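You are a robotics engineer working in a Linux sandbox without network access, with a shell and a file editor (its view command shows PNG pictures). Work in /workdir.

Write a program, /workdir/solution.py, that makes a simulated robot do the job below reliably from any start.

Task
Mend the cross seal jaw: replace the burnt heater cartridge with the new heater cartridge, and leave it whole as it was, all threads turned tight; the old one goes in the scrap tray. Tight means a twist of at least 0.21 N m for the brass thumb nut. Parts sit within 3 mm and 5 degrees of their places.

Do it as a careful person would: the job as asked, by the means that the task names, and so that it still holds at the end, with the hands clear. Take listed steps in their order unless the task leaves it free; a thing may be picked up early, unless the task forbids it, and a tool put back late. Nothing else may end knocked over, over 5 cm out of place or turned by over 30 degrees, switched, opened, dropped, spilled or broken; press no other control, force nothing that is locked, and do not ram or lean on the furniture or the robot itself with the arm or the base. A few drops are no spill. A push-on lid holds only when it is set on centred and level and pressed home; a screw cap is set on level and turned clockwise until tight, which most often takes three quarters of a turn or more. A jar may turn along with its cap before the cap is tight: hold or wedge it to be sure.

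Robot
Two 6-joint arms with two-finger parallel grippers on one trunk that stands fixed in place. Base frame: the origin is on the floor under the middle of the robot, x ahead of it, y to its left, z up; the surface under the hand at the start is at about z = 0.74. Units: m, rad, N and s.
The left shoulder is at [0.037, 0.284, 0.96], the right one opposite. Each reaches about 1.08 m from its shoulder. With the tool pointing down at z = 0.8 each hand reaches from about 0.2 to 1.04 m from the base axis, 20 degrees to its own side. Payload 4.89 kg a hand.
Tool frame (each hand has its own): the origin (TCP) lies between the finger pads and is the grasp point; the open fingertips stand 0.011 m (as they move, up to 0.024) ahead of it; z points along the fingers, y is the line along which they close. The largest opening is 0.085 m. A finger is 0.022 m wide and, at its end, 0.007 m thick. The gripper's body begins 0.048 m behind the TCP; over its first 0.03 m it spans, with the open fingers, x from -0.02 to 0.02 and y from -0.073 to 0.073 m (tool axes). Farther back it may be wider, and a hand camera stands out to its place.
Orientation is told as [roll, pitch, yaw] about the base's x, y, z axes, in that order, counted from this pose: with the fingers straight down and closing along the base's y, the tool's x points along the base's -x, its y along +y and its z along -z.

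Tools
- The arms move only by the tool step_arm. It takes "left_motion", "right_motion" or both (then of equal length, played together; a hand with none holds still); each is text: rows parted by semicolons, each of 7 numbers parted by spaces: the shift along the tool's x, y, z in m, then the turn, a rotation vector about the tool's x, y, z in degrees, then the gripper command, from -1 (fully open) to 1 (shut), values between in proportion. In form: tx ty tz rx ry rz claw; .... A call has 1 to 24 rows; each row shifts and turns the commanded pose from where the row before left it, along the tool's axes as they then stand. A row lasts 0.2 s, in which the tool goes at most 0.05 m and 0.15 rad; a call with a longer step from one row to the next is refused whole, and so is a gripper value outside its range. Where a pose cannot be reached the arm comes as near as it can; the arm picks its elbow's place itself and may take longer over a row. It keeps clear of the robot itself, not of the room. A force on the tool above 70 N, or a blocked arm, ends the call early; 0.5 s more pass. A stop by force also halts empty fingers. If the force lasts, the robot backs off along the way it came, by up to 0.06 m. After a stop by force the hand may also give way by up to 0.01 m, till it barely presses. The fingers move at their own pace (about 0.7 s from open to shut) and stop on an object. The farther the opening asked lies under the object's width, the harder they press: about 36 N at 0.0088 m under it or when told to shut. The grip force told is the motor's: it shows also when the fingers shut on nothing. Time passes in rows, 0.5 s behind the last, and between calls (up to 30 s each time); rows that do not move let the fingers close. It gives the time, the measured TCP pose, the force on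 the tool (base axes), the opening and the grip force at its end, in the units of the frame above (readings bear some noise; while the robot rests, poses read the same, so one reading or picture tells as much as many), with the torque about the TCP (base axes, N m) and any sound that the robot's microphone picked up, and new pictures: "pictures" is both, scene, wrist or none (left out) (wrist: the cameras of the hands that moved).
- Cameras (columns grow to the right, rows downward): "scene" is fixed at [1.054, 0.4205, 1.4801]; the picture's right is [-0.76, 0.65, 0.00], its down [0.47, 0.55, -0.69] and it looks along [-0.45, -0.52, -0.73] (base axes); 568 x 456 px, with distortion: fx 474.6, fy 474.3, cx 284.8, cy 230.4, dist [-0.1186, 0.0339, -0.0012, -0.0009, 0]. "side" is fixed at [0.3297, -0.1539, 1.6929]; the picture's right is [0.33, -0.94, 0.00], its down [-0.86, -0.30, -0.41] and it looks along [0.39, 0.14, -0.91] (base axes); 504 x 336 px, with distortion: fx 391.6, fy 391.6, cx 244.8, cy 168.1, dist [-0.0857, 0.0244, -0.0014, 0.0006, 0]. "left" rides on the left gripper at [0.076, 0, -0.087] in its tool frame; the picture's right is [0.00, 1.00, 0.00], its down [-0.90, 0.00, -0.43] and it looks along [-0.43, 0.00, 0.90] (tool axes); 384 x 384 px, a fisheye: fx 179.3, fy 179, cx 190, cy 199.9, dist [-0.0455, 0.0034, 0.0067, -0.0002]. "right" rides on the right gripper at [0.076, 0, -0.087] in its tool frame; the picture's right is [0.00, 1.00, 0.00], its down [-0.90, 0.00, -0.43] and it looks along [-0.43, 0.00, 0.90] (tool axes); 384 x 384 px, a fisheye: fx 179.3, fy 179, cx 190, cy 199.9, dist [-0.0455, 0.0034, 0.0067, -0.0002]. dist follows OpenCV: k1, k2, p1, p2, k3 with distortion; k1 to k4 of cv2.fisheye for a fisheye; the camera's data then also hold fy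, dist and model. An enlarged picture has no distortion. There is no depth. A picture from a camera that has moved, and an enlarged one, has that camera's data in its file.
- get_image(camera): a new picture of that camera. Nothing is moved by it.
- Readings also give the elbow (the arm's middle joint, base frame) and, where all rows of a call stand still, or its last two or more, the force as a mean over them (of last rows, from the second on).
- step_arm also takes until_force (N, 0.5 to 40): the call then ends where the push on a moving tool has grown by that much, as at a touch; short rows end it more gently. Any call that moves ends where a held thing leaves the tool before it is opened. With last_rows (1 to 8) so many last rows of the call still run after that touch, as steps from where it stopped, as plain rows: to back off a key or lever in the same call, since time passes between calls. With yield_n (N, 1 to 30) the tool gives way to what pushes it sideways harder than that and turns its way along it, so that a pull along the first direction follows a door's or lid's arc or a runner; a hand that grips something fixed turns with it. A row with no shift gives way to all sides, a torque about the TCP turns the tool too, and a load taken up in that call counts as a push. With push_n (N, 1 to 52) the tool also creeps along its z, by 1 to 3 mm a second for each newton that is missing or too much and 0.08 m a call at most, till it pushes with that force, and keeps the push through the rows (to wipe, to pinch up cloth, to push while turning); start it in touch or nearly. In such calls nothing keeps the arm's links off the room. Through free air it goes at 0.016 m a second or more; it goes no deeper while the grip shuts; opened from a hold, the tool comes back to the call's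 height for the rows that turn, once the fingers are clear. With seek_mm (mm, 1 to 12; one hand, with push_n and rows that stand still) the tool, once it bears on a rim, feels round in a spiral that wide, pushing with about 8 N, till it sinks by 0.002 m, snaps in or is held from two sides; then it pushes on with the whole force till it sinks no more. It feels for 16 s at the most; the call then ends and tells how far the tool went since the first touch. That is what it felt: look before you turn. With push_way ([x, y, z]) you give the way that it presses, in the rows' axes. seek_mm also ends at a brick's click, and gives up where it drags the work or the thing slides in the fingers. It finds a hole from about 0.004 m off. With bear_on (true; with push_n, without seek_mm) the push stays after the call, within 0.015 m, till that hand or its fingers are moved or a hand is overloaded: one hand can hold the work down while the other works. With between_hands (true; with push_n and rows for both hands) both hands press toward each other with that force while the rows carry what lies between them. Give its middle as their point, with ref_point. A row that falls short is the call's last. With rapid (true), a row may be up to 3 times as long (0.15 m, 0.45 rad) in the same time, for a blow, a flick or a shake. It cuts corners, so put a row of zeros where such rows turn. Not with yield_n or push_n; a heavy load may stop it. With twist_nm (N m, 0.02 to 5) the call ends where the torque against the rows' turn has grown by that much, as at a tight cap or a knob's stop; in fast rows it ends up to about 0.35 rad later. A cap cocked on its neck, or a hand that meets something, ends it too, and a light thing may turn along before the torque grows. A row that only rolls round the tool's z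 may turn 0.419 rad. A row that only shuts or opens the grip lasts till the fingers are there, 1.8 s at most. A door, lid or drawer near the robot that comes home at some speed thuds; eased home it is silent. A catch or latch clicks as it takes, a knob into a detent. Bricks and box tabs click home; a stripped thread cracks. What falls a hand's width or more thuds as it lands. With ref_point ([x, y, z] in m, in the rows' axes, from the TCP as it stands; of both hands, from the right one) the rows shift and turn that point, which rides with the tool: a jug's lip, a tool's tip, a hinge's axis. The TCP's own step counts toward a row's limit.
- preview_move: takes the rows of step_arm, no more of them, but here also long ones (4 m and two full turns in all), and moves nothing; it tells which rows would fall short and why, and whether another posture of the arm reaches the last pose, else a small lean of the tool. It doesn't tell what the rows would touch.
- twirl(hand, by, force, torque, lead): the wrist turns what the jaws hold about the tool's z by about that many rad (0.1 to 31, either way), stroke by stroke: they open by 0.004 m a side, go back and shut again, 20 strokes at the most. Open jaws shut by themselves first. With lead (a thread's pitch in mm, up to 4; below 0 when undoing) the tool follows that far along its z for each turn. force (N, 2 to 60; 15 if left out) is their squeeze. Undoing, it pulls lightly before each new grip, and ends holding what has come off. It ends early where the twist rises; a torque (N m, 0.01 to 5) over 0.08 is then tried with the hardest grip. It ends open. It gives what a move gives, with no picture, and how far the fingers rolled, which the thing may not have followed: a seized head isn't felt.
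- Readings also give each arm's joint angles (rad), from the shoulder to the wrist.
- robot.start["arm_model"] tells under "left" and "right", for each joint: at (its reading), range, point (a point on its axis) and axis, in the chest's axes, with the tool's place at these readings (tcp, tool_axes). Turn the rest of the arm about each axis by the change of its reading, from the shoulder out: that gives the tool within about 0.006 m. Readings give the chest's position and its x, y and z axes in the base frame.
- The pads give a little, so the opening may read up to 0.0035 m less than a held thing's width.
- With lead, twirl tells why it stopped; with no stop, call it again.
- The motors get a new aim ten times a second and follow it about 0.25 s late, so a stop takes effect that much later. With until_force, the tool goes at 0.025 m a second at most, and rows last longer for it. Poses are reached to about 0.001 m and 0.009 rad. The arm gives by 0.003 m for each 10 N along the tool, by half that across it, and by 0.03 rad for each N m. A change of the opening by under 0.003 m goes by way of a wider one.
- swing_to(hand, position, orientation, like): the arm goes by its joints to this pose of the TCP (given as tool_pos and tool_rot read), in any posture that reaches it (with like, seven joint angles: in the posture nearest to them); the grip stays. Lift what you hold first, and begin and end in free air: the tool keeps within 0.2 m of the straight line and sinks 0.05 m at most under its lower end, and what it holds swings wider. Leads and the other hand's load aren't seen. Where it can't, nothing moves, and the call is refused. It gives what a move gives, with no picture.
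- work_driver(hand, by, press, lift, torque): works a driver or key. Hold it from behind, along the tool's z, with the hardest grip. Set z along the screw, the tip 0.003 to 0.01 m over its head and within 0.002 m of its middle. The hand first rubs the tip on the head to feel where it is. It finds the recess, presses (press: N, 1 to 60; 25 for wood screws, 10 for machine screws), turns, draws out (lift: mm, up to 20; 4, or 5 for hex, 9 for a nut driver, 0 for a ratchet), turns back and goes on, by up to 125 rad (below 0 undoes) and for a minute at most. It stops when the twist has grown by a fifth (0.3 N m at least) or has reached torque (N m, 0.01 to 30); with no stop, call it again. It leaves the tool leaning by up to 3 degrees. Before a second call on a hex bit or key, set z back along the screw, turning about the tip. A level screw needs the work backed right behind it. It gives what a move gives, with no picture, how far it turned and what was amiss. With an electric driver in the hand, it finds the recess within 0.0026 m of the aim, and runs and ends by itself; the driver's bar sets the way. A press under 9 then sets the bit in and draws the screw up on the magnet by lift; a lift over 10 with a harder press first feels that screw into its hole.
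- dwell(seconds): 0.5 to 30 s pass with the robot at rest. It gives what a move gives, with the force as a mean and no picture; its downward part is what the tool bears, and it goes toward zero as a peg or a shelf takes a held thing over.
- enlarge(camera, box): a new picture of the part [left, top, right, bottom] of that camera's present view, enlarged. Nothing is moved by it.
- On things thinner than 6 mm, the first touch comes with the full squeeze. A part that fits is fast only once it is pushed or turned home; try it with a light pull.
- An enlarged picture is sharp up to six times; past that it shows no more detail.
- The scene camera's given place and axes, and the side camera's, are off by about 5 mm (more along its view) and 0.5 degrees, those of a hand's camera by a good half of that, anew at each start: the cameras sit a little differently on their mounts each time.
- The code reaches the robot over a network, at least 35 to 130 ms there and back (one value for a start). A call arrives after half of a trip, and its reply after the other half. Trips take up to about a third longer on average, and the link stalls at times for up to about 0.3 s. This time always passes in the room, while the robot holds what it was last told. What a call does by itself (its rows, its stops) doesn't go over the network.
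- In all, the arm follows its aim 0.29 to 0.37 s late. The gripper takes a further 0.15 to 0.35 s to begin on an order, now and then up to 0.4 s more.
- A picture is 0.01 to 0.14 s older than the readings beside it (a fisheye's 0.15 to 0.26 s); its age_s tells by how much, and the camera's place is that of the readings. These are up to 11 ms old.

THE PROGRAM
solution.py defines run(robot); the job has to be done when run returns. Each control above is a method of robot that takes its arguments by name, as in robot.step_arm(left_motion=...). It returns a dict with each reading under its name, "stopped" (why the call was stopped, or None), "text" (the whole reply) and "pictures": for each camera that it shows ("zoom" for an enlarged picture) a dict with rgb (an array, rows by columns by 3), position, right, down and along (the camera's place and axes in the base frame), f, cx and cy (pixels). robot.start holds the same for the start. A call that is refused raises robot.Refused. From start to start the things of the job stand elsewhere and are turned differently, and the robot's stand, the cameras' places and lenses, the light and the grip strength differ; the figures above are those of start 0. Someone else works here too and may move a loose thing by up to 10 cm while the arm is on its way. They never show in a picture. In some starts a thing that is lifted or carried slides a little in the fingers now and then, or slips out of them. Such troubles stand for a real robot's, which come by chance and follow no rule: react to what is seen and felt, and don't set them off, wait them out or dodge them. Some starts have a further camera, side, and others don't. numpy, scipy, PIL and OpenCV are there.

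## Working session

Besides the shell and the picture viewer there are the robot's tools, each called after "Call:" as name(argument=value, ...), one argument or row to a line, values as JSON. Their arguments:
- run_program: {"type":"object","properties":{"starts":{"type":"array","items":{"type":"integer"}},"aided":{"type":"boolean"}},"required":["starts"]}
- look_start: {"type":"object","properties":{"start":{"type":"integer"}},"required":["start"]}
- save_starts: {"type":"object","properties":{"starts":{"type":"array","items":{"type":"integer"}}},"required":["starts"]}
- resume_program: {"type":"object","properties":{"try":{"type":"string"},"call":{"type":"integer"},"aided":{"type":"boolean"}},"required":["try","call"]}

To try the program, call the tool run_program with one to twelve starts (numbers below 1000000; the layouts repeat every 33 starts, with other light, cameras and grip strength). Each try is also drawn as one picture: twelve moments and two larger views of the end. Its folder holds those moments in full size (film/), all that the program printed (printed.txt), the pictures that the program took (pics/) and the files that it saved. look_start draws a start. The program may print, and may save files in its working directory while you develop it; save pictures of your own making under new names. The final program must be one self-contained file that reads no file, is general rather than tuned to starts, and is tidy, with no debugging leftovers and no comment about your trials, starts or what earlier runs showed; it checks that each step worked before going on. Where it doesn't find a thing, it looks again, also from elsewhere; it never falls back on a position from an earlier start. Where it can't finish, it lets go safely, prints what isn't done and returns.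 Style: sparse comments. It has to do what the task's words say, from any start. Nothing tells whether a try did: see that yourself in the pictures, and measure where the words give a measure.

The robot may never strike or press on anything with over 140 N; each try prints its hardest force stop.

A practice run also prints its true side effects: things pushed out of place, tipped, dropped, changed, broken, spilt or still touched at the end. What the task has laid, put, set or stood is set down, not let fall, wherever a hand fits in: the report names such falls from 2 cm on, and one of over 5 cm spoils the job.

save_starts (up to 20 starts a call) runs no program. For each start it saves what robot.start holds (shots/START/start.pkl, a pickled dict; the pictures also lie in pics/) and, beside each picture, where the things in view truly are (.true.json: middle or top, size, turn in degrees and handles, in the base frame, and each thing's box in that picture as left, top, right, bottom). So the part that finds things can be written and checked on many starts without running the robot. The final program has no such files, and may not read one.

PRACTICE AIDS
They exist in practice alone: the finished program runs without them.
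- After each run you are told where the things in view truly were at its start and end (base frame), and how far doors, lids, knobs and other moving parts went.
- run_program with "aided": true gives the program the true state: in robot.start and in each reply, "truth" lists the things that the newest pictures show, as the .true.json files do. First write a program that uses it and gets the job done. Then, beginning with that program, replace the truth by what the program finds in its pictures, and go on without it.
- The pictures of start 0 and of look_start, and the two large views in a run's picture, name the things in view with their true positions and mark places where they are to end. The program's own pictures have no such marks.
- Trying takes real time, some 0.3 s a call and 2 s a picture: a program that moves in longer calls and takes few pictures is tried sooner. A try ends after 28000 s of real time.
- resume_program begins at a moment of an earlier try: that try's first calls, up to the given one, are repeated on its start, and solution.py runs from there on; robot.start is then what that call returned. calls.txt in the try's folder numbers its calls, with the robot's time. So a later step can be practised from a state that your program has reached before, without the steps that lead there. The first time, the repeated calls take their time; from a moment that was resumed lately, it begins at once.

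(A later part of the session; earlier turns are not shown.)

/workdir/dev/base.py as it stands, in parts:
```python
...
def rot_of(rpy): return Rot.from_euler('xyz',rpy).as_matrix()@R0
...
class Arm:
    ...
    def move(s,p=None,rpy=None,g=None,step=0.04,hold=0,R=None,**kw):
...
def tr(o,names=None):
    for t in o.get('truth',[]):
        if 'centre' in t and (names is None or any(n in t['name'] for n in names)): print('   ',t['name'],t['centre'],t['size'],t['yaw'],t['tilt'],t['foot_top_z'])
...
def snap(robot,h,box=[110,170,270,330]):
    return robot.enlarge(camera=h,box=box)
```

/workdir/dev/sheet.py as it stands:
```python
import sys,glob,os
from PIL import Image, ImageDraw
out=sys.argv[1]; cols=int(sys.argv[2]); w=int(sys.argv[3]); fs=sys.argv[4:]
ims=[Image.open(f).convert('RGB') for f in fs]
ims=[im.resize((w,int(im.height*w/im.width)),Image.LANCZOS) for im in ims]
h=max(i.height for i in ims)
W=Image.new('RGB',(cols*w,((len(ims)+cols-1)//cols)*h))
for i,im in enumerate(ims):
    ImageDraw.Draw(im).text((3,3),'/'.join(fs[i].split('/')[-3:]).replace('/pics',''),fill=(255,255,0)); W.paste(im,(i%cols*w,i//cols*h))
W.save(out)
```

Call:
run_program(
  starts=[0],
  aided=true,
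)

```text
start 0: the program ran to its end; ended at 107 s after 15 calls; force stops 0; side effects: none; picture: runs/004_start0/film.png
truly, at the start (base frame, m): spare jaw block middle [0.658, 0.058, 0.78], turned -164.0 degrees; new heater cartridge middle [0.725, 0.19, 0.746], turned -22.0 degrees; ribbed crimp bar middle [0.658, 0.058, 0.784], turned -164.0 degrees; ceramic bush middle [0.723, 0.077, 0.798], turned -164.0 degrees; ceramic bush middle [0.592, 0.04, 0.798], turned -164.0 degrees; brass thumb nut middle [0.723, 0.077, 0.814], turned -164.0 degrees; brass thumb nut middle [0.592, 0.04, 0.814], turned -164.0 degrees; scrap tray top [0.795, -0.2, 0.744], turned -90.0 degrees; scrap tray middle [0.795, -0.2, 0.756], turned -90.0 degrees
truly, at the end (base frame, m): spare jaw block middle [0.657, 0.058, 0.78], turned -164.0 degrees; new heater cartridge middle [0.725, 0.19, 0.746], turned -22.0 degrees; ribbed crimp bar middle [0.657, 0.058, 0.784], turned -164.0 degrees; ceramic bush middle [0.723, 0.077, 0.798], turned -164.0 degrees; ceramic bush middle [0.592, 0.04, 0.798], turned -164.0 degrees; brass thumb nut middle [0.723, 0.077, 0.814], turned -164.0 degrees; brass thumb nut middle [0.592, 0.04, 0.818], turned -145.0 degrees; scrap tray top [0.795, -0.2, 0.744], turned -90.0 degrees; scrap tray middle [0.795, -0.2, 0.756], turned -90.0 degrees; jaw leaflet middle [1.02, -0.025, 0.873], turned -88.0 degrees
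t 11.4
mv [0.592 0.04  0.836] -> [0.5918, 0.0403, 0.8376] [-0.002, 0.002, -1.29] F [0.2, 1.0, -0.1] T [0.02, -0.01, 0.02] w 0.03 35.8 None t 13.4
t: 40.0
left_tool_pos: [0.5922, 0.0401, 0.8391]
left_tool_rot: [-0.005, 0.0, 1.845]
left_ft_force: [0.2, 0.9, 0.3]
left_mean force: [-0.16, 0.1, -0.35]
left_torque: [-0.01, -0.04, 0.0]
left_width: 0.0449
left_grip_force: 0.0
left_joint angles: [0.415, 0.565, 0.0, 1.658, 2.227, 1.574, 2.26]
left_elbow: [0.2646, 0.3223, 1.3176]
right_tool_pos: [0.5452, -0.2801, 1.0248]
right_tool_rot: [0.0, 0.0, 0.0]
right_ft_force: [0.7, -0.1, -1.1]
right_mean force: [-0.08, -0.11, -0.03]
right_torque: [0.0, 0.04, -0.02]
right_width: 0.0856
right_grip_force: 0.1
right_joint angles: [0.012, 0.031, 0.0, 1.847, 1.876, 1.571, 0.012]
right_elbow: [0.071, -0.4131, 1.3859]
chest position: [0.0, -0.0, 0.96]
chest axes: [[1.0, 0.0, 0.0], [0.0, 1.0, 0.0], [0.0, 0.0, 1.0]]
fingers rolled: -6.283
strokes: 3
dict_keys(['stopped', 'text', 't', 'left_tool_pos', 'left_tool_rot', 'left_ft_force', 'left_mean force', 'left_torque', 'left_width', 'left_grip_force', 'left_joint angles', 'left_elbow', 'right_tool_pos', 'right_tool_rot', 'right_ft_force', 'right_mean force', 'right_torque', 'right_width', 'right_grip_force', 'right_joint angles', 'right_elbow', 'chest position', 'chest axes', 'fingers rolled', 'strokes', 'truth', 'pictures'])
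    brass thumb nut [0.723, 0.077, 0.814] [0.03, 0.03, 0.017] -164.0 0 [0.806, 0.823]
    brass thumb nut [0.592, 0.04, 0.816] [0.03, 0.03, 0.017] -164.0 0 [0.807, 0.824]
t: 107.0
left_tool_pos: [0.5919, 0.0403, 0.8414]
left_tool_rot: [0.012, -0.002, 2.189]
left_ft_force: [0.3, 0.6, -0.2]
left_mean force: [-0.04, -0.02, 0.08]
left_torque: [0.0, -0.01, 0.01]
left_width: 0.0449
left_grip_force: 0.0
left_joint angles: [0.41, 0.564, 0.0, 1.649, 2.206, 1.562, 2.599]
left_elbow: [0.2654, 0.3239, 1.3146]
right_tool_pos: [0.5452, -0.2801, 1.0248]
right_tool_rot: [0.0, 0.0, 0.0]
right_ft_force: [-0.3, 0.9, 0.4]
right_mean force: [0.02, 0.15, -0.08]
right_torque: [-0.02, 0.0, 0.01]
right_width: 0.0856
right_grip_force: 0.0
right_joint angles: [0.012, 0.031, 0.0, 1.847, 1.876, 1.571, 0.012]
right_elbow: [0.071, -0.4131, 1.3859]
chest position: [0.0, -0.0, 0.96]
chest axes: [[1.0, 0.0, 0.0], [0.0, 1.0, 0.0], [0.0, 0.0, 1.0]]
fingers rolled: -12.915
strokes: 5
    brass thumb nut [0.723, 0.077, 0.814] [0.03, 0.03, 0.017] -164.0 0 [0.806, 0.823]
    brass thumb nut [0.592, 0.04, 0.818] [0.03, 0.03, 0.017] -145.0 0 [0.81, 0.827]
```

```bash
cd /workdir; head -12 runs/004_start0/printed.txt; python3 dev/sheet.py view/a.png 3 600 runs/004_start0/pics/*zoom*.png
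```

```text
mv [0.592 0.04  0.9  ] -> [0.5927, 0.0387, 0.9011] [-0.004, 0.004, -1.292] F [0.1, 0.9, -0.2] T [0.02, 0.03, -0.04] w 0.0852 0.0 None t 2.7
[0.5927, 0.039, 0.9011] [-0.002, 0.002, -1.29]
[0.5927, 0.039, 0.901] [-0.002, 0.002, -1.29]
mv [0.592 0.04  0.9  ] -> [0.5927, 0.039, 0.901] [-0.002, 0.002, -1.29] F [-0.5, -0.1, -0.8] T [-0.04, -0.02, 0.0] w 0.0852 0.0 None t 7.2
mv [0.592 0.04  0.88 ] -> [0.5924, 0.0379, 0.8811] [-0.002, 0.002, -1.29] F [-0.8, 0.5, -0.4] T [0.01, -0.01, -0.01] w 0.0506 0.0 None t 8.6
mv [0.592 0.04  0.86 ] -> [0.5919, 0.0381, 0.8607] [-0.004, 0.002, -1.29] F [0.3, -0.2, 0.6] T [0.0, -0.01, 0.02] w 0.0506 0.1 None t 10.0
mv [0.592 0.04  0.836] -> [0.5915, 0.0403, 0.8374] [-0.002, 0.002, -1.29] F [-0.4, 0.5, -0.1] T [0.02, -0.01, 0.0] w 0.0506 0.1 None t 11.4
mv [0.592 0.04  0.836] -> [0.5918, 0.0403, 0.8376] [-0.002, 0.002, -1.29] F [0.2, 1.0, -0.1] T [0.02, -0.01, 0.02] w 0.03 35.8 None t 13.4
t: 40.0
left_tool_pos: [0.5922, 0.0401, 0.8391]
left_tool_rot: [-0.005, 0.0, 1.845]
left_ft_force: [0.2, 0.9, 0.3]
```

View /workdir/view/a.png

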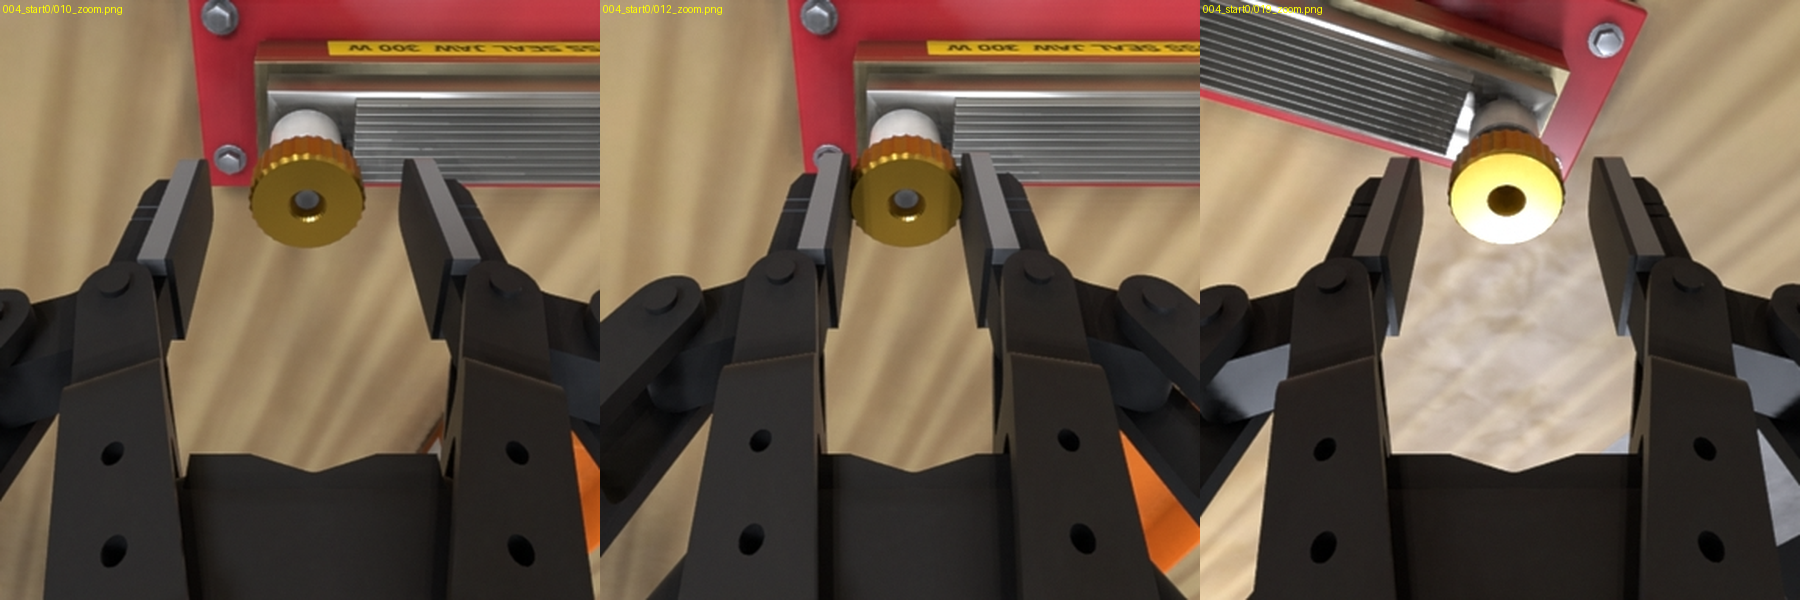

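```bash
cd /workdir; cat dev/base.py > solution.py; cat >> solution.py <<'E'
import time
def brief(o,h='left'):
    print({k:v for k,v in o.items() if not k.startswith(('right' if h=='left' else 'left','chest','text','pictures','truth'))})
def run(robot):
    for i in range(4):
        t=time.time()
        o=robot.twirl(hand='left',by=-31,force=30,lead=-1.25); brief(o); print(time.time()-t)
        p=robot.get_image(camera='scene'); tr(p,['nut'])
        snap(robot,'left')
        if o['left_grip_force']>5: break
E
```

```text
(no output)
```

Call:
resume_program(
  try="004_start0",
  call=15,
  aided=true,
)

```text
start 0: the program ran to its end; ended at 316 s after 9 calls; force stops 0; side effects: jaw nut is still touched; picture: runs/005_start0/film.png
truly, at the start (base frame, m): spare jaw block middle [0.658, 0.058, 0.78], turned -164.0 degrees; new heater cartridge middle [0.725, 0.19, 0.746], turned -22.0 degrees; ribbed crimp bar middle [0.658, 0.058, 0.784], turned -164.0 degrees; ceramic bush middle [0.723, 0.077, 0.798], turned -164.0 degrees; ceramic bush middle [0.592, 0.04, 0.798], turned -164.0 degrees; brass thumb nut middle [0.723, 0.077, 0.814], turned -164.0 degrees; brass thumb nut middle [0.592, 0.04, 0.814], turned -164.0 degrees; scrap tray top [0.795, -0.2, 0.744], turned -90.0 degrees; scrap tray middle [0.795, -0.2, 0.756], turned -90.0 degrees
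truly, at the end (base frame, m): spare jaw block middle [0.657, 0.058, 0.78], turned -164.0 degrees; new heater cartridge middle [0.725, 0.19, 0.746], turned -22.0 degrees; ribbed crimp bar middle [0.657, 0.058, 0.784], turned -164.0 degrees; ceramic bush middle [0.723, 0.077, 0.798], turned -164.0 degrees; ceramic bush middle [0.592, 0.04, 0.798], turned -164.0 degrees; brass thumb nut middle [0.723, 0.077, 0.814], turned -164.0 degrees; brass thumb nut middle [0.592, 0.04, 0.822], turned 76.0 degrees; scrap tray top [0.795, -0.2, 0.744], turned -90.0 degrees; scrap tray middle [0.795, -0.2, 0.756], turned -90.0 degrees; jaw leaflet middle [1.02, -0.025, 0.873], turned -88.0 degrees
{'stopped': None, 't': 173.8, 'left_tool_pos': [0.5922, 0.0394, 0.8451], 'left_tool_rot': [-0.012, -0.007, 2.178], 'left_ft_force': [-0.3, 0.8, -0.2], 'left_mean force': [-0.07, 0.09, -0.04], 'left_torque': [-0.01, 0.0, 0.0], 'left_width': 0.0452, 'left_grip_force': 0.1, 'left_joint angles': [0.421, 0.56, 0.0, 1.646, 2.206, 1.585, 2.599], 'left_elbow': [0.264, 0.3225, 1.3227], 'fingers rolled': -12.566, 'strokes': 5}
123.89775490760803
    brass thumb nut [0.723, 0.077, 0.814] [0.03, 0.03, 0.017] -164.0 0 [0.806, 0.823]
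    brass thumb nut [0.592, 0.04, 0.821] [0.03, 0.03, 0.017] -147.0 0 [0.812, 0.829]
{'stopped': None, 't': 251.1, 'left_tool_pos': [0.5918, 0.0397, 0.8493], 'left_tool_rot': [0.007, -0.013, 0.375], 'left_ft_force': [0.0, 0.0, -0.3], 'left_mean force': [-0.12, 0.03, 0.04], 'left_torque': [-0.01, -0.02, 0.03], 'left_width': 0.0457, 'left_grip_force': 0.1, 'left_joint angles': [0.419, 0.553, 0.0, 1.648, 2.204, 1.583, 0.796], 'left_elbow': [0.2567, 0.3223, 1.3223], 'fingers rolled': -10.769, 'strokes': 6}
132.13860487937927
    brass thumb nut [0.723, 0.077, 0.814] [0.03, 0.03, 0.017] -164.0 0 [0.806, 0.823]
    brass thumb nut [0.592, 0.04, 0.822] [0.03, 0.03, 0.017] 73.0 0 [0.813, 0.83]
{'stopped': 'the grip shut on nothing', 't': 315.6, 'left_tool_pos': [0.591, 0.0383, 0.8544], 'left_tool_rot': [0.014, 0.005, -0.879], 'left_ft_force': [0.4, -0.3, -0.8], 'left_mean force': [-0.33, -0.29, 0.75], 'left_torque': [0.01, -0.01, 0.02], 'left_width': 0.0002, 'left_grip_force': 26.6, 'left_joint angles': [0.422, 0.546, 0.0, 1.641, 2.189, 1.587, -0.457], 'left_elbow': [0.26, 0.3232, 1.3225], 'fingers rolled': -8.221, 'strokes': 5}
95.00382947921753
    brass thumb nut [0.723, 0.077, 0.814] [0.03, 0.03, 0.017] -164.0 0 [0.806, 0.823]
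    brass thumb nut [0.592, 0.04, 0.822] [0.03, 0.03, 0.017] 76.0 0 [0.813, 0.83]
```

```bash
cd /workdir; python3 dev/sheet.py view/a.png 3 500 runs/005_start0/pics/*zoom*.png; cat > dev/list2.py <<'E'
import json,glob,pickle,numpy as np
for s in range(33):
    st=pickle.load(open(f'shots/{s}/start.pkl','rb'))
    th={}
    for f in glob.glob(f'shots/{s}/pics/*.true.json'):
        for t in json.load(open(f))['things']:
            if 'centre' in t: th[(t['name'],tuple(t['centre']))]=t
    B={h:np.array(st['arm_model'][h]['point'][0][:2]) for h in('left','right')}
    out=f"{s} {B['left']} {B['right']} "
    for k,t in sorted(th.items()):
        if t['name'] in ('brass thumb nut','new heater cartridge','scrap tray','ribbed crimp bar'):
            c=np.array(t['centre'][:2]); out+=' %s L%.3f R%.3f'%(t['name'].split()[-1][:4],np.linalg.norm(c-B['left']),np.linalg.norm(c-B['right']))
    print(out)
E
python3 dev/list2.py
```

```text
0 [0.06 0.42] [ 0.06 -0.42]  nut L0.654 R0.703 nut L0.746 R0.829 cart L0.704 R0.902 bar L0.699 R0.766 tray L0.962 R0.767
1 [0.06 0.42] [ 0.06 -0.42]  nut L0.868 R0.978 nut L0.929 R0.915 cart L0.799 R1.030 bar L0.897 R0.945
2 [0.06 0.42] [ 0.06 -0.42]  nut L0.923 R0.832 nut L0.950 R0.957 cart L0.740 R0.965 bar L0.934 R0.894
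3 [0.06 0.42] [ 0.06 -0.42]  nut L0.724 R0.688 nut L0.747 R0.821 cart L0.555 R0.834 bar L0.733 R0.754 tray L0.995 R0.754
4 [0.06 0.42] [ 0.06 -0.42]  nut L0.858 R1.000 nut L0.882 R1.119 cart L0.847 R0.891 bar L0.867 R1.059
5 [0.06 0.42] [ 0.06 -0.42]  nut L0.621 R0.906 nut L0.742 R0.907 cart L0.648 R1.082 bar L0.681 R0.904 tray L0.792 R0.750
6 [0.06 0.42] [ 0.06 -0.42]  nut L0.798 R0.802 nut L0.784 R0.914 cart L0.790 R1.104 bar L0.788 R0.857 tray L0.924 R0.719
7 [0.06 0.42] [ 0.06 -0.42]  nut L0.838 R1.018 nut L0.898 R0.956 cart L0.764 R0.839 bar L0.866 R0.985 tray L1.000 R0.815
8 [0.06 0.42] [ 0.06 -0.42]  nut L0.595 R0.834 nut L0.686 R0.769 cart L0.742 R0.921 bar L0.639 R0.800 tray L0.924 R0.719
9 [0.06 0.42] [ 0.06 -0.42]  nut L0.755 R0.978 nut L0.829 R0.923 cart L0.810 R1.153 bar L0.791 R0.949 tray L1.000 R0.815
10 [0.06 0.42] [ 0.06 -0.42]  nut L0.756 R0.782 nut L0.708 R0.876 cart L0.801 R0.994 bar L0.729 R0.828
11 [0.06 0.42] [ 0.06 -0.42]  nut L0.764 R0.907 nut L0.856 R0.869 cart L0.688 R0.741 bar L0.809 R0.886 tray L0.924 R0.719
12 [0.06 0.42] [ 0.06 -0.42]  nut L0.586 R0.759 nut L0.701 R0.719 cart L0.828 R0.977 bar L0.642 R0.736 tray L0.883 R0.863
13 [0.06 0.42] [ 0.06 -0.42]  nut L0.752 R0.788 nut L0.877 R0.797 cart L0.828 R1.033 bar L0.815 R0.789 tray L1.032 R0.803
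14 [0.06 0.42] [ 0.06 -0.42]  nut L0.845 R0.967 nut L0.901 R0.897 cart L0.772 R0.890 bar L0.870 R0.930 tray L1.000 R0.815
15 [0.06 0.42] [ 0.06 -0.42]  nut L0.837 R0.910 nut L0.791 R0.990 cart L0.900 R1.084 bar L0.812 R0.948 tray L1.040 R0.863
16 [0.06 0.42] [ 0.06 -0.42]  nut L0.646 R0.957 nut L0.735 R0.911 cart L0.890 R1.009 bar L0.688 R0.932
17 [0.06 0.42] [ 0.06 -0.42]  nut L0.855 R0.812 nut L0.791 R0.885 cart L0.893 R1.094 bar L0.821 R0.847 tray L1.071 R0.852
18 [0.06 0.42] [ 0.06 -0.42]  nut L0.746 R0.727 nut L0.760 R0.856 cart L0.741 R0.954 bar L0.750 R0.790 tray L0.958 R0.706
19 [0.06 0.42] [ 0.06 -0.42]  nut L0.734 R0.900 nut L0.860 R0.919 cart L0.739 R1.057 bar L0.797 R0.907 tray L1.040 R0.863
20 [0.06 0.42] [ 0.06 -0.42]  nut L0.751 R0.761 nut L0.800 R0.896 cart L0.622 R0.862 bar L0.774 R0.829 tray L0.884 R0.704
21 [0.06 0.42] [ 0.06 -0.42]  nut L0.647 R0.764 nut L0.775 R0.768 cart L0.907 R1.000 bar L0.711 R0.762 tray L1.000 R0.815
22 [0.06 0.42] [ 0.06 -0.42]  nut L0.790 R0.918 nut L0.894 R0.901 cart L0.796 R1.073 bar L0.841 R0.907 tray L1.000 R0.815
23 [0.06 0.42] [ 0.06 -0.42]  nut L0.777 R0.759 nut L0.760 R0.873 cart L0.651 R0.923 bar L0.766 R0.814 tray L0.924 R0.719
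24 [0.06 0.42] [ 0.06 -0.42]  nut L0.781 R0.929 nut L0.916 R1.022 cart L0.591 R0.951 bar L0.849 R0.975
25 [0.06 0.42] [ 0.06 -0.42]  nut L0.652 R0.702 nut L0.788 R0.743 cart L0.628 R0.919 bar L0.719 R0.719 tray L0.958 R0.706
26 [0.06 0.42] [ 0.06 -0.42]  nut L0.801 R0.968 nut L0.913 R1.098 cart L0.793 R1.108 bar L0.856 R1.032 tray L1.040 R0.863
27 [0.06 0.42] [ 0.06 -0.42]  nut L0.833 R0.863 nut L0.811 R0.964 cart L0.648 R0.906 bar L0.819 R0.912
28 [0.06 0.42] [ 0.06 -0.42]  nut L0.763 R0.928 nut L0.894 R0.969 cart L0.681 R0.962 bar L0.828 R0.947 tray L1.000 R0.815
29 [0.06 0.42] [ 0.06 -0.42]  nut L0.820 R0.903 nut L0.879 R1.037 cart L0.834 R1.118 bar L0.847 R0.970 tray L1.000 R0.815
30 [0.06 0.42] [ 0.06 -0.42]  nut L0.670 R0.778 nut L0.806 R0.841 cart L0.743 R1.010 bar L0.738 R0.807 tray L1.000 R0.815
31 [0.06 0.42] [ 0.06 -0.42]  nut L0.853 R0.883 nut L0.870 R1.004 cart L0.766 R1.020 bar L0.859 R0.943 tray L1.000 R0.815
32 [0.06 0.42] [ 0.06 -0.42]  nut L0.705 R0.727 nut L0.702 R0.852 cart L0.515 R0.767 bar L0.700 R0.789 tray L0.924 R0.719
```

View /workdir/view/a.png

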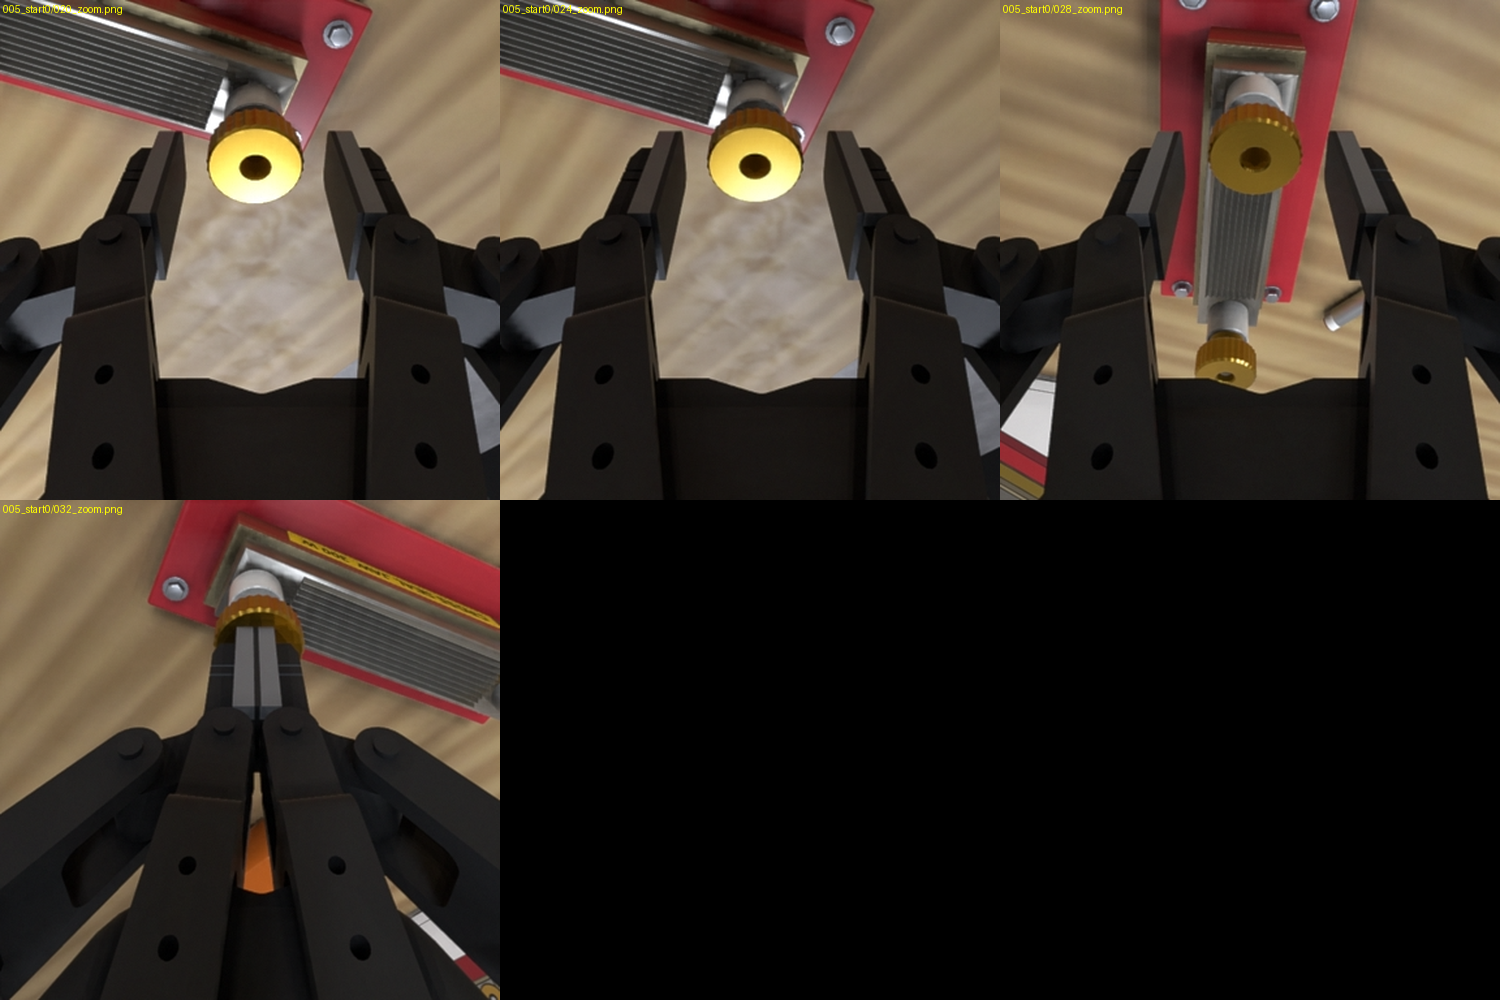

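```bash
cd /workdir; cat dev/base.py > solution.py; cat >> solution.py <<'E'
import time
def run(robot):
    a=Arm(robot,'left')
    import builtins
    def mv(*x,**k):
        pr=builtins.print; builtins.print=lambda *a,**k:None
        o=a.move(*x,**k); builtins.print=pr
        return o
    def err(o,p,R): return np.array(o['left_tool_pos'])-p, Rot.from_matrix(rot_of(o['left_tool_rot'])@R.T).as_rotvec()
    t=time.time()
    for p,y in (([0.658,0.058,0.9],0.28),([0.592,0.04,0.87],-1.3),([0.85,0.1,0.87],0.),([0.85,0.1,0.83],0.),([0.85,0.1,0.83],1.5),([0.6,0.25,0.80],1.0)):
        p=np.array(p);R=rot_of([0,0,y])
        o=mv(p,R=R); e,w=err(o,p,R); print('go',p,np.round(e*1000,1),np.round(w*1000,1),o['t'])
        for i in range(4):
            o=mv(a.p-e,R=Rot.from_rotvec(-w).as_matrix()@a.R); e,w=err(o,p,R); print('   ',np.round(e*1000,1),np.round(w*1000,1),'cmd',np.round((a.p-p)*1000,1),o['left_joint angles'],o['t'])
    print(time.time()-t)
    for d in (0,1,2):
      for sg in (1,1,1,1,1,1,-1,-1,-1,-1,-1,-1):
        q=a.p.copy();q[d]+=sg*0.0004
        o=mv(q);e,w=err(o,p,R);print(np.round((a.p-p)*1000,1),np.round(e*1000,1))
    print(time.time()-t,o['t'])
E
```

```text
(no output)
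```

Call:
run_program(
  starts=[0,33],
)

```text
start 0: the program ran to its end; ended at 71 s after 66 calls; force stops 0; side effects: none; picture: runs/006_start0/film.png
truly, at the start (base frame, m): spare jaw block middle [0.658, 0.058, 0.78], turned -164.0 degrees; new heater cartridge middle [0.725, 0.19, 0.746], turned -22.0 degrees; ribbed crimp bar middle [0.658, 0.058, 0.784], turned -164.0 degrees; ceramic bush middle [0.723, 0.077, 0.798], turned -164.0 degrees; ceramic bush middle [0.592, 0.04, 0.798], turned -164.0 degrees; brass thumb nut middle [0.723, 0.077, 0.814], turned -164.0 degrees; brass thumb nut middle [0.592, 0.04, 0.814], turned -164.0 degrees; scrap tray top [0.795, -0.2, 0.744], turned -90.0 degrees; scrap tray middle [0.795, -0.2, 0.756], turned -90.0 degrees
truly, at the end (base frame, m): spare jaw block middle [0.658, 0.058, 0.78], turned -164.0 degrees; new heater cartridge middle [0.725, 0.19, 0.746], turned -22.0 degrees; ribbed crimp bar middle [0.658, 0.058, 0.784], turned -164.0 degrees; ceramic bush middle [0.723, 0.077, 0.798], turned -164.0 degrees; ceramic bush middle [0.592, 0.04, 0.798], turned -164.0 degrees; brass thumb nut middle [0.723, 0.077, 0.814], turned -164.0 degrees; brass thumb nut middle [0.592, 0.04, 0.814], turned -164.0 degrees; scrap tray top [0.795, -0.2, 0.744], turned -90.0 degrees; scrap tray middle [0.795, -0.2, 0.756], turned -90.0 degrees
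0.0, 0.813, 1.843, 1.567, 0.223] 22.1
    [0.2 0.1 0.5] [-3.  3. -2.] cmd [-0.3 -0.2 -0.6] [0.225, 1.031, 0.0, 0.812, 1.84, 1.567, 0.223] 23.1
    [ 0.   0.  -0.5] [ 3. -2. -2.] cmd [-0.5 -0.3 -1.1] [0.229, 1.031, 0.0, 0.817, 1.848, 1.574, 0.227] 24.1
go [0.85 0.1  0.83] [-0.1 -0.1  0.5] [ 3.  -0.2  1. ] 27.0
    [-0.1  0.   0.2] [ 3.  -0.2 -1. ] cmd [ 0.1  0.1 -0.5] [0.229, 1.03, 0.0, 0.817, 1.847, 1.574, 1.726] 27.9
    [-0.1  0.2  0.3] [-9.1 -1.4 -1. ] cmd [ 0.2  0.1 -0.7] [0.223, 1.026, 0.0, 0.826, 1.855, 1.562, 1.723] 28.9
    [ 0.4 -0.8  0.2] [ 3.  -0.2 -1. ] cmd [ 0.3 -0.1 -1. ] [0.229, 1.033, 0.0, 0.81, 1.843, 1.574, 1.728] 29.8
    [ 0.4 -0.8  0.3] [ 3.  -0.2 -1. ] cmd [-0.1  0.7 -1.2] [0.229, 1.033, 0.0, 0.81, 1.843, 1.574, 1.726] 30.8
go [0.6  0.25 0.8 ] [ 1.3  3.  -0.1] [-1.  -5.3 -5. ] 33.1
    [-0.5 -0.8 -0.2] [ 0.6 -2.8  4. ] cmd [-1.3 -3.   0.1] [0.068, 0.473, 0.0, 1.958, 2.431, 1.571, 1.072] 34.1
    [-1.1 -0.1  0.8] [-1.1 11.4  4. ] cmd [-0.8 -2.2  0.3] [0.066, 0.471, 0.0, 1.951, 2.412, 1.569, 1.068] 35.0
    [-0.2 -0.8 -0.2] [ 0.6 -2.8 -5. ] cmd [ 0.3 -2.1 -0.5] [0.068, 0.473, 0.0, 1.957, 2.431, 1.571, 1.061] 35.9
    [ 0.5 -0.1  0.8] [ 0.6 -2.8  4. ] cmd [ 0.5 -1.3 -0.3] [0.066, 0.471, 0.0, 1.955, 2.428, 1.571, 1.07] 36.9
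39.471981048583984
[ 0.9 -1.3 -0.3] [ 1.3 -0.8  0.8]
[ 1.3 -1.3 -0.3] [ 1.3 -0.8  0.8]
[ 1.7 -1.3 -0.3] [ 1.9 -1.2  0.7]
[ 2.1 -1.3 -0.3] [ 2.6 -0.9  0.7]
[ 2.5 -1.3 -0.3] [ 2.6 -0.6 -0.2]
[ 2.9 -1.3 -0.3] [ 2.6 -0.6 -0.2]
[ 2.5 -1.3 -0.3] [ 2.9 -0.6  0.6]
[ 2.1 -1.3 -0.3] [ 2.8 -0.6  0.4]
[ 1.7 -1.3 -0.3] [ 2.  -1.4 -0.7]
[ 1.3 -1.3 -0.3] [ 2.  -1.3 -0.7]
[ 0.9 -1.3 -0.3] [ 1.3 -0.9  0.2]
[ 0.5 -1.3 -0.3] [ 0.7 -1.7 -0.9]
[ 0.5 -0.9 -0.3] [ 0.9 -1.6  0.3]
[ 0.5 -0.5 -0.3] [ 1.6 -0.8  0.5]
[ 0.5 -0.1 -0.3] [0.9 0.  0.5]
[ 0.5  0.3 -0.3] [ 0.8 -0.1  0.4]
[ 0.5  0.7 -0.3] [ 0.8 -0.1  0.4]
[ 0.5  1.1 -0.3] [1.1 1.4 0.2]
[ 0.5  0.7 -0.3] [1.  1.3 0.2]
[ 0.5  0.3 -0.3] [1.1 1.3 0.2]
[ 0.5 -0.1 -0.3] [0.  0.5 0.5]
[ 0.5 -0.5 -0.3] [0.  0.5 0.5]
[ 0.5 -0.9 -0.3] [ 0.8 -0.1  0.6]
[ 0.5 -1.3 -0.3] [0.8 0.  0.6]
[ 0.5 -1.3  0.1] [0.8 0.  0.6]
[ 0.5 -1.3  0.5] [0.8 0.  0.6]
[ 0.5 -1.3  0.9] [ 0.2 -1.   0.5]
[ 0.5 -1.3  1.3] [ 1.1 -1.6  0.6]
[ 0.5 -1.3  1.7] [ 1.1 -1.7  1.6]
[ 0.5 -1.3  2.1] [ 1.  -1.6  2.5]
[ 0.5 -1.3  1.7] [ 1.  -0.1  2.5]
[ 0.5 -1.3  1.3] [ 1.4 -1.1  1.4]
[ 0.5 -1.3  0.9] [ 1.5 -1.1  1.5]
[ 0.5 -1.3  0.5] [ 1.5 -1.1  1.5]
[ 0.5 -1.3  0.1] [ 1.7 -0.9  0.5]
[ 0.5 -1.3 -0.3] [ 1.7 -0.9  0.4]
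76.6001660823822 71.1

start 33: the program ran to its end; ended at 69 s after 66 calls; force stops 0; side effects: none; picture: runs/006_start33/film.png
truly, at the start (base frame, m): spare jaw block middle [0.658, 0.058, 0.78], turned -164.0 degrees; new heater cartridge middle [0.725, 0.19, 0.746], turned -22.0 degrees; ribbed crimp bar middle [0.658, 0.058, 0.784], turned -164.0 degrees; ceramic bush middle [0.723, 0.077, 0.798], turned -164.0 degrees; ceramic bush middle [0.592, 0.04, 0.798], turned -164.0 degrees; brass thumb nut middle [0.723, 0.077, 0.814], turned -164.0 degrees; brass thumb nut middle [0.592, 0.04, 0.814], turned -164.0 degrees; scrap tray top [0.795, -0.2, 0.744], turned -90.0 degrees; scrap tray middle [0.795, -0.2, 0.756], turned -90.0 degrees
truly, at the end (base frame, m): spare jaw block middle [0.658, 0.058, 0.78], turned -164.0 degrees; new heater cartridge middle [0.725, 0.19, 0.746], turned -22.0 degrees; ribbed crimp bar middle [0.658, 0.058, 0.784], turned -164.0 degrees; ceramic bush middle [0.723, 0.077, 0.798], turned -164.0 degrees; ceramic bush middle [0.592, 0.04, 0.798], turned -164.0 degrees; brass thumb nut middle [0.723, 0.077, 0.814], turned -164.0 degrees; brass thumb nut middle [0.592, 0.04, 0.814], turned -164.0 degrees; scrap tray top [0.795, -0.2, 0.744], turned -90.0 degrees; scrap tray middle [0.795, -0.2, 0.756], turned -90.0 degrees
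5.] cmd [-0.5 -0.1  0.6] [0.227, 1.033, 0.0, 0.81, 1.84, 1.567, 0.222] 21.9
    [-0.6  0.5  0.7] [ 2. -3.  5.] cmd [-0.6  0.4  1.2] [0.227, 1.026, 0.0, 0.824, 1.852, 1.573, 0.232] 22.8
    [ 0.4  0.8 -0.8] [-2.  5. -5.] cmd [-0.  -0.1  0.5] [0.225, 1.033, 0.0, 0.81, 1.84, 1.567, 0.22] 23.7
go [0.85 0.1  0.83] [-0.1 -0.6  0.5] [-5.   0.3  3. ] 26.6
    [ 0.9  0.  -0.8] [4.3 3.7 1. ] cmd [ 0.1  0.6 -0.5] [0.227, 1.037, 0.0, 0.803, 1.836, 1.573, 1.728] 27.5
    [-0.9  0.5  0.2] [-0.7 -9.  -7. ] cmd [-0.8  0.6  0.3] [0.227, 1.023, 0.0, 0.833, 1.864, 1.573, 1.719] 28.4
    [ 0.1  0.8 -0.9] [1.3 4.9 3. ] cmd [0.1 0.1 0.1] [0.227, 1.035, 0.0, 0.806, 1.836, 1.573, 1.73] 29.3
    [-0.1 -0.8  0.5] [-4.8  2.3  3. ] cmd [ 0.  -0.7  1. ] [0.227, 1.03, 0.0, 0.815, 1.845, 1.566, 1.73] 30.2
go [0.6  0.25 0.8 ] [-1.1 -0.3 -1.6] [-4.4 -3.1 -5. ] 32.6
    [-0.1 -0.2  0.7] [7.1 3.7 4. ] cmd [1.1 0.3 1.6] [0.068, 0.473, 0.0, 1.951, 2.419, 1.576, 1.072] 33.5
    [ 0.9  0.7 -0.3] [-2.8 -0.6  4. ] cmd [1.2 0.5 0.9] [0.063, 0.475, 0.0, 1.955, 2.428, 1.567, 1.068] 34.5
    [0.  0.3 0.9] [-2.8 -0.6 -5. ] cmd [ 0.3 -0.2  1.2] [0.065, 0.471, 0.0, 1.957, 2.426, 1.569, 1.059] 35.4
    [ 0.4 -0.7 -0.3] [-2.8 -0.6  4. ] cmd [ 0.3 -0.5  0.3] [0.066, 0.475, 0.0, 1.955, 2.428, 1.569, 1.07] 36.3
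38.78661608695984
[ 0.7 -0.5  0.3] [ 0.2 -0.5 -1.4]
[ 1.1 -0.5  0.3] [ 1.1 -0.3 -0.3]
[ 1.5 -0.5  0.3] [ 1.  -0.4 -0.4]
[ 1.9 -0.5  0.3] [ 1.  -0.4 -0.4]
[ 2.3 -0.5  0.3] [ 2.7  0.5 -0.5]
[ 2.7 -0.5  0.3] [ 2.7  0.4 -0.4]
[ 2.3 -0.5  0.3] [ 1.9 -0.4 -0.3]
[ 1.9 -0.5  0.3] [ 1.4  0.7 -0.5]
[ 1.5 -0.5  0.3] [ 0.1  1.  -0.4]
[ 1.1 -0.5  0.3] [ 0.   1.  -0.4]
[ 0.7 -0.5  0.3] [-0.3 -0.1  0.4]
[ 0.3 -0.5  0.3] [0.3 1.2 0.8]
[ 0.3 -0.1  0.3] [0.5 0.4 0.6]
[0.3 0.3 0.3] [0.5 0.4 0.7]
[0.3 0.7 0.3] [ 0.4  1.  -0.1]
[0.3 1.1 0.3] [ 0.   1.9 -0.1]
[0.3 1.5 0.3] [ 0.   1.9 -0.1]
[0.3 1.9 0.3] [ 0.   1.9 -0.1]
[0.3 1.5 0.3] [-0.1  1.8 -1.1]
[0.3 1.1 0.3] [-0.2  1.8 -1.1]
[0.3 0.7 0.3] [-0.2  1.8 -1.1]
[0.3 0.3 0.3] [ 0.2  0.9 -0.3]
[ 0.3 -0.1  0.3] [-0.3 -0.3  0. ]
[ 0.3 -0.5  0.3] [-0.3 -0.3  0.1]
[ 0.3 -0.5  0.7] [ 0.7 -0.2  0. ]
[ 0.3 -0.5  1.1] [ 0.8 -0.2  0. ]
[ 0.3 -0.5  1.5] [ 0.8 -0.2  0. ]
[ 0.3 -0.5  1.9] [0.7 0.1 1. ]
[ 0.3 -0.5  2.3] [-0.2 -0.3  2. ]
[ 0.3 -0.5  2.7] [ 0.7 -0.1  1.8]
[ 0.3 -0.5  2.3] [ 0.7 -0.1  1.8]
[ 0.3 -0.5  1.9] [ 0.7 -0.1  1.8]
[ 0.3 -0.5  1.5] [ 0.1 -1.3  1. ]
[ 0.3 -0.5  1.1] [ 0.9 -1.1  0. ]
[ 0.3 -0.5  0.7] [1. 0. 0.]
[ 0.3 -0.5  0.3] [ 0.8 -0.1 -0.9]
75.07014679908752 68.9
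```

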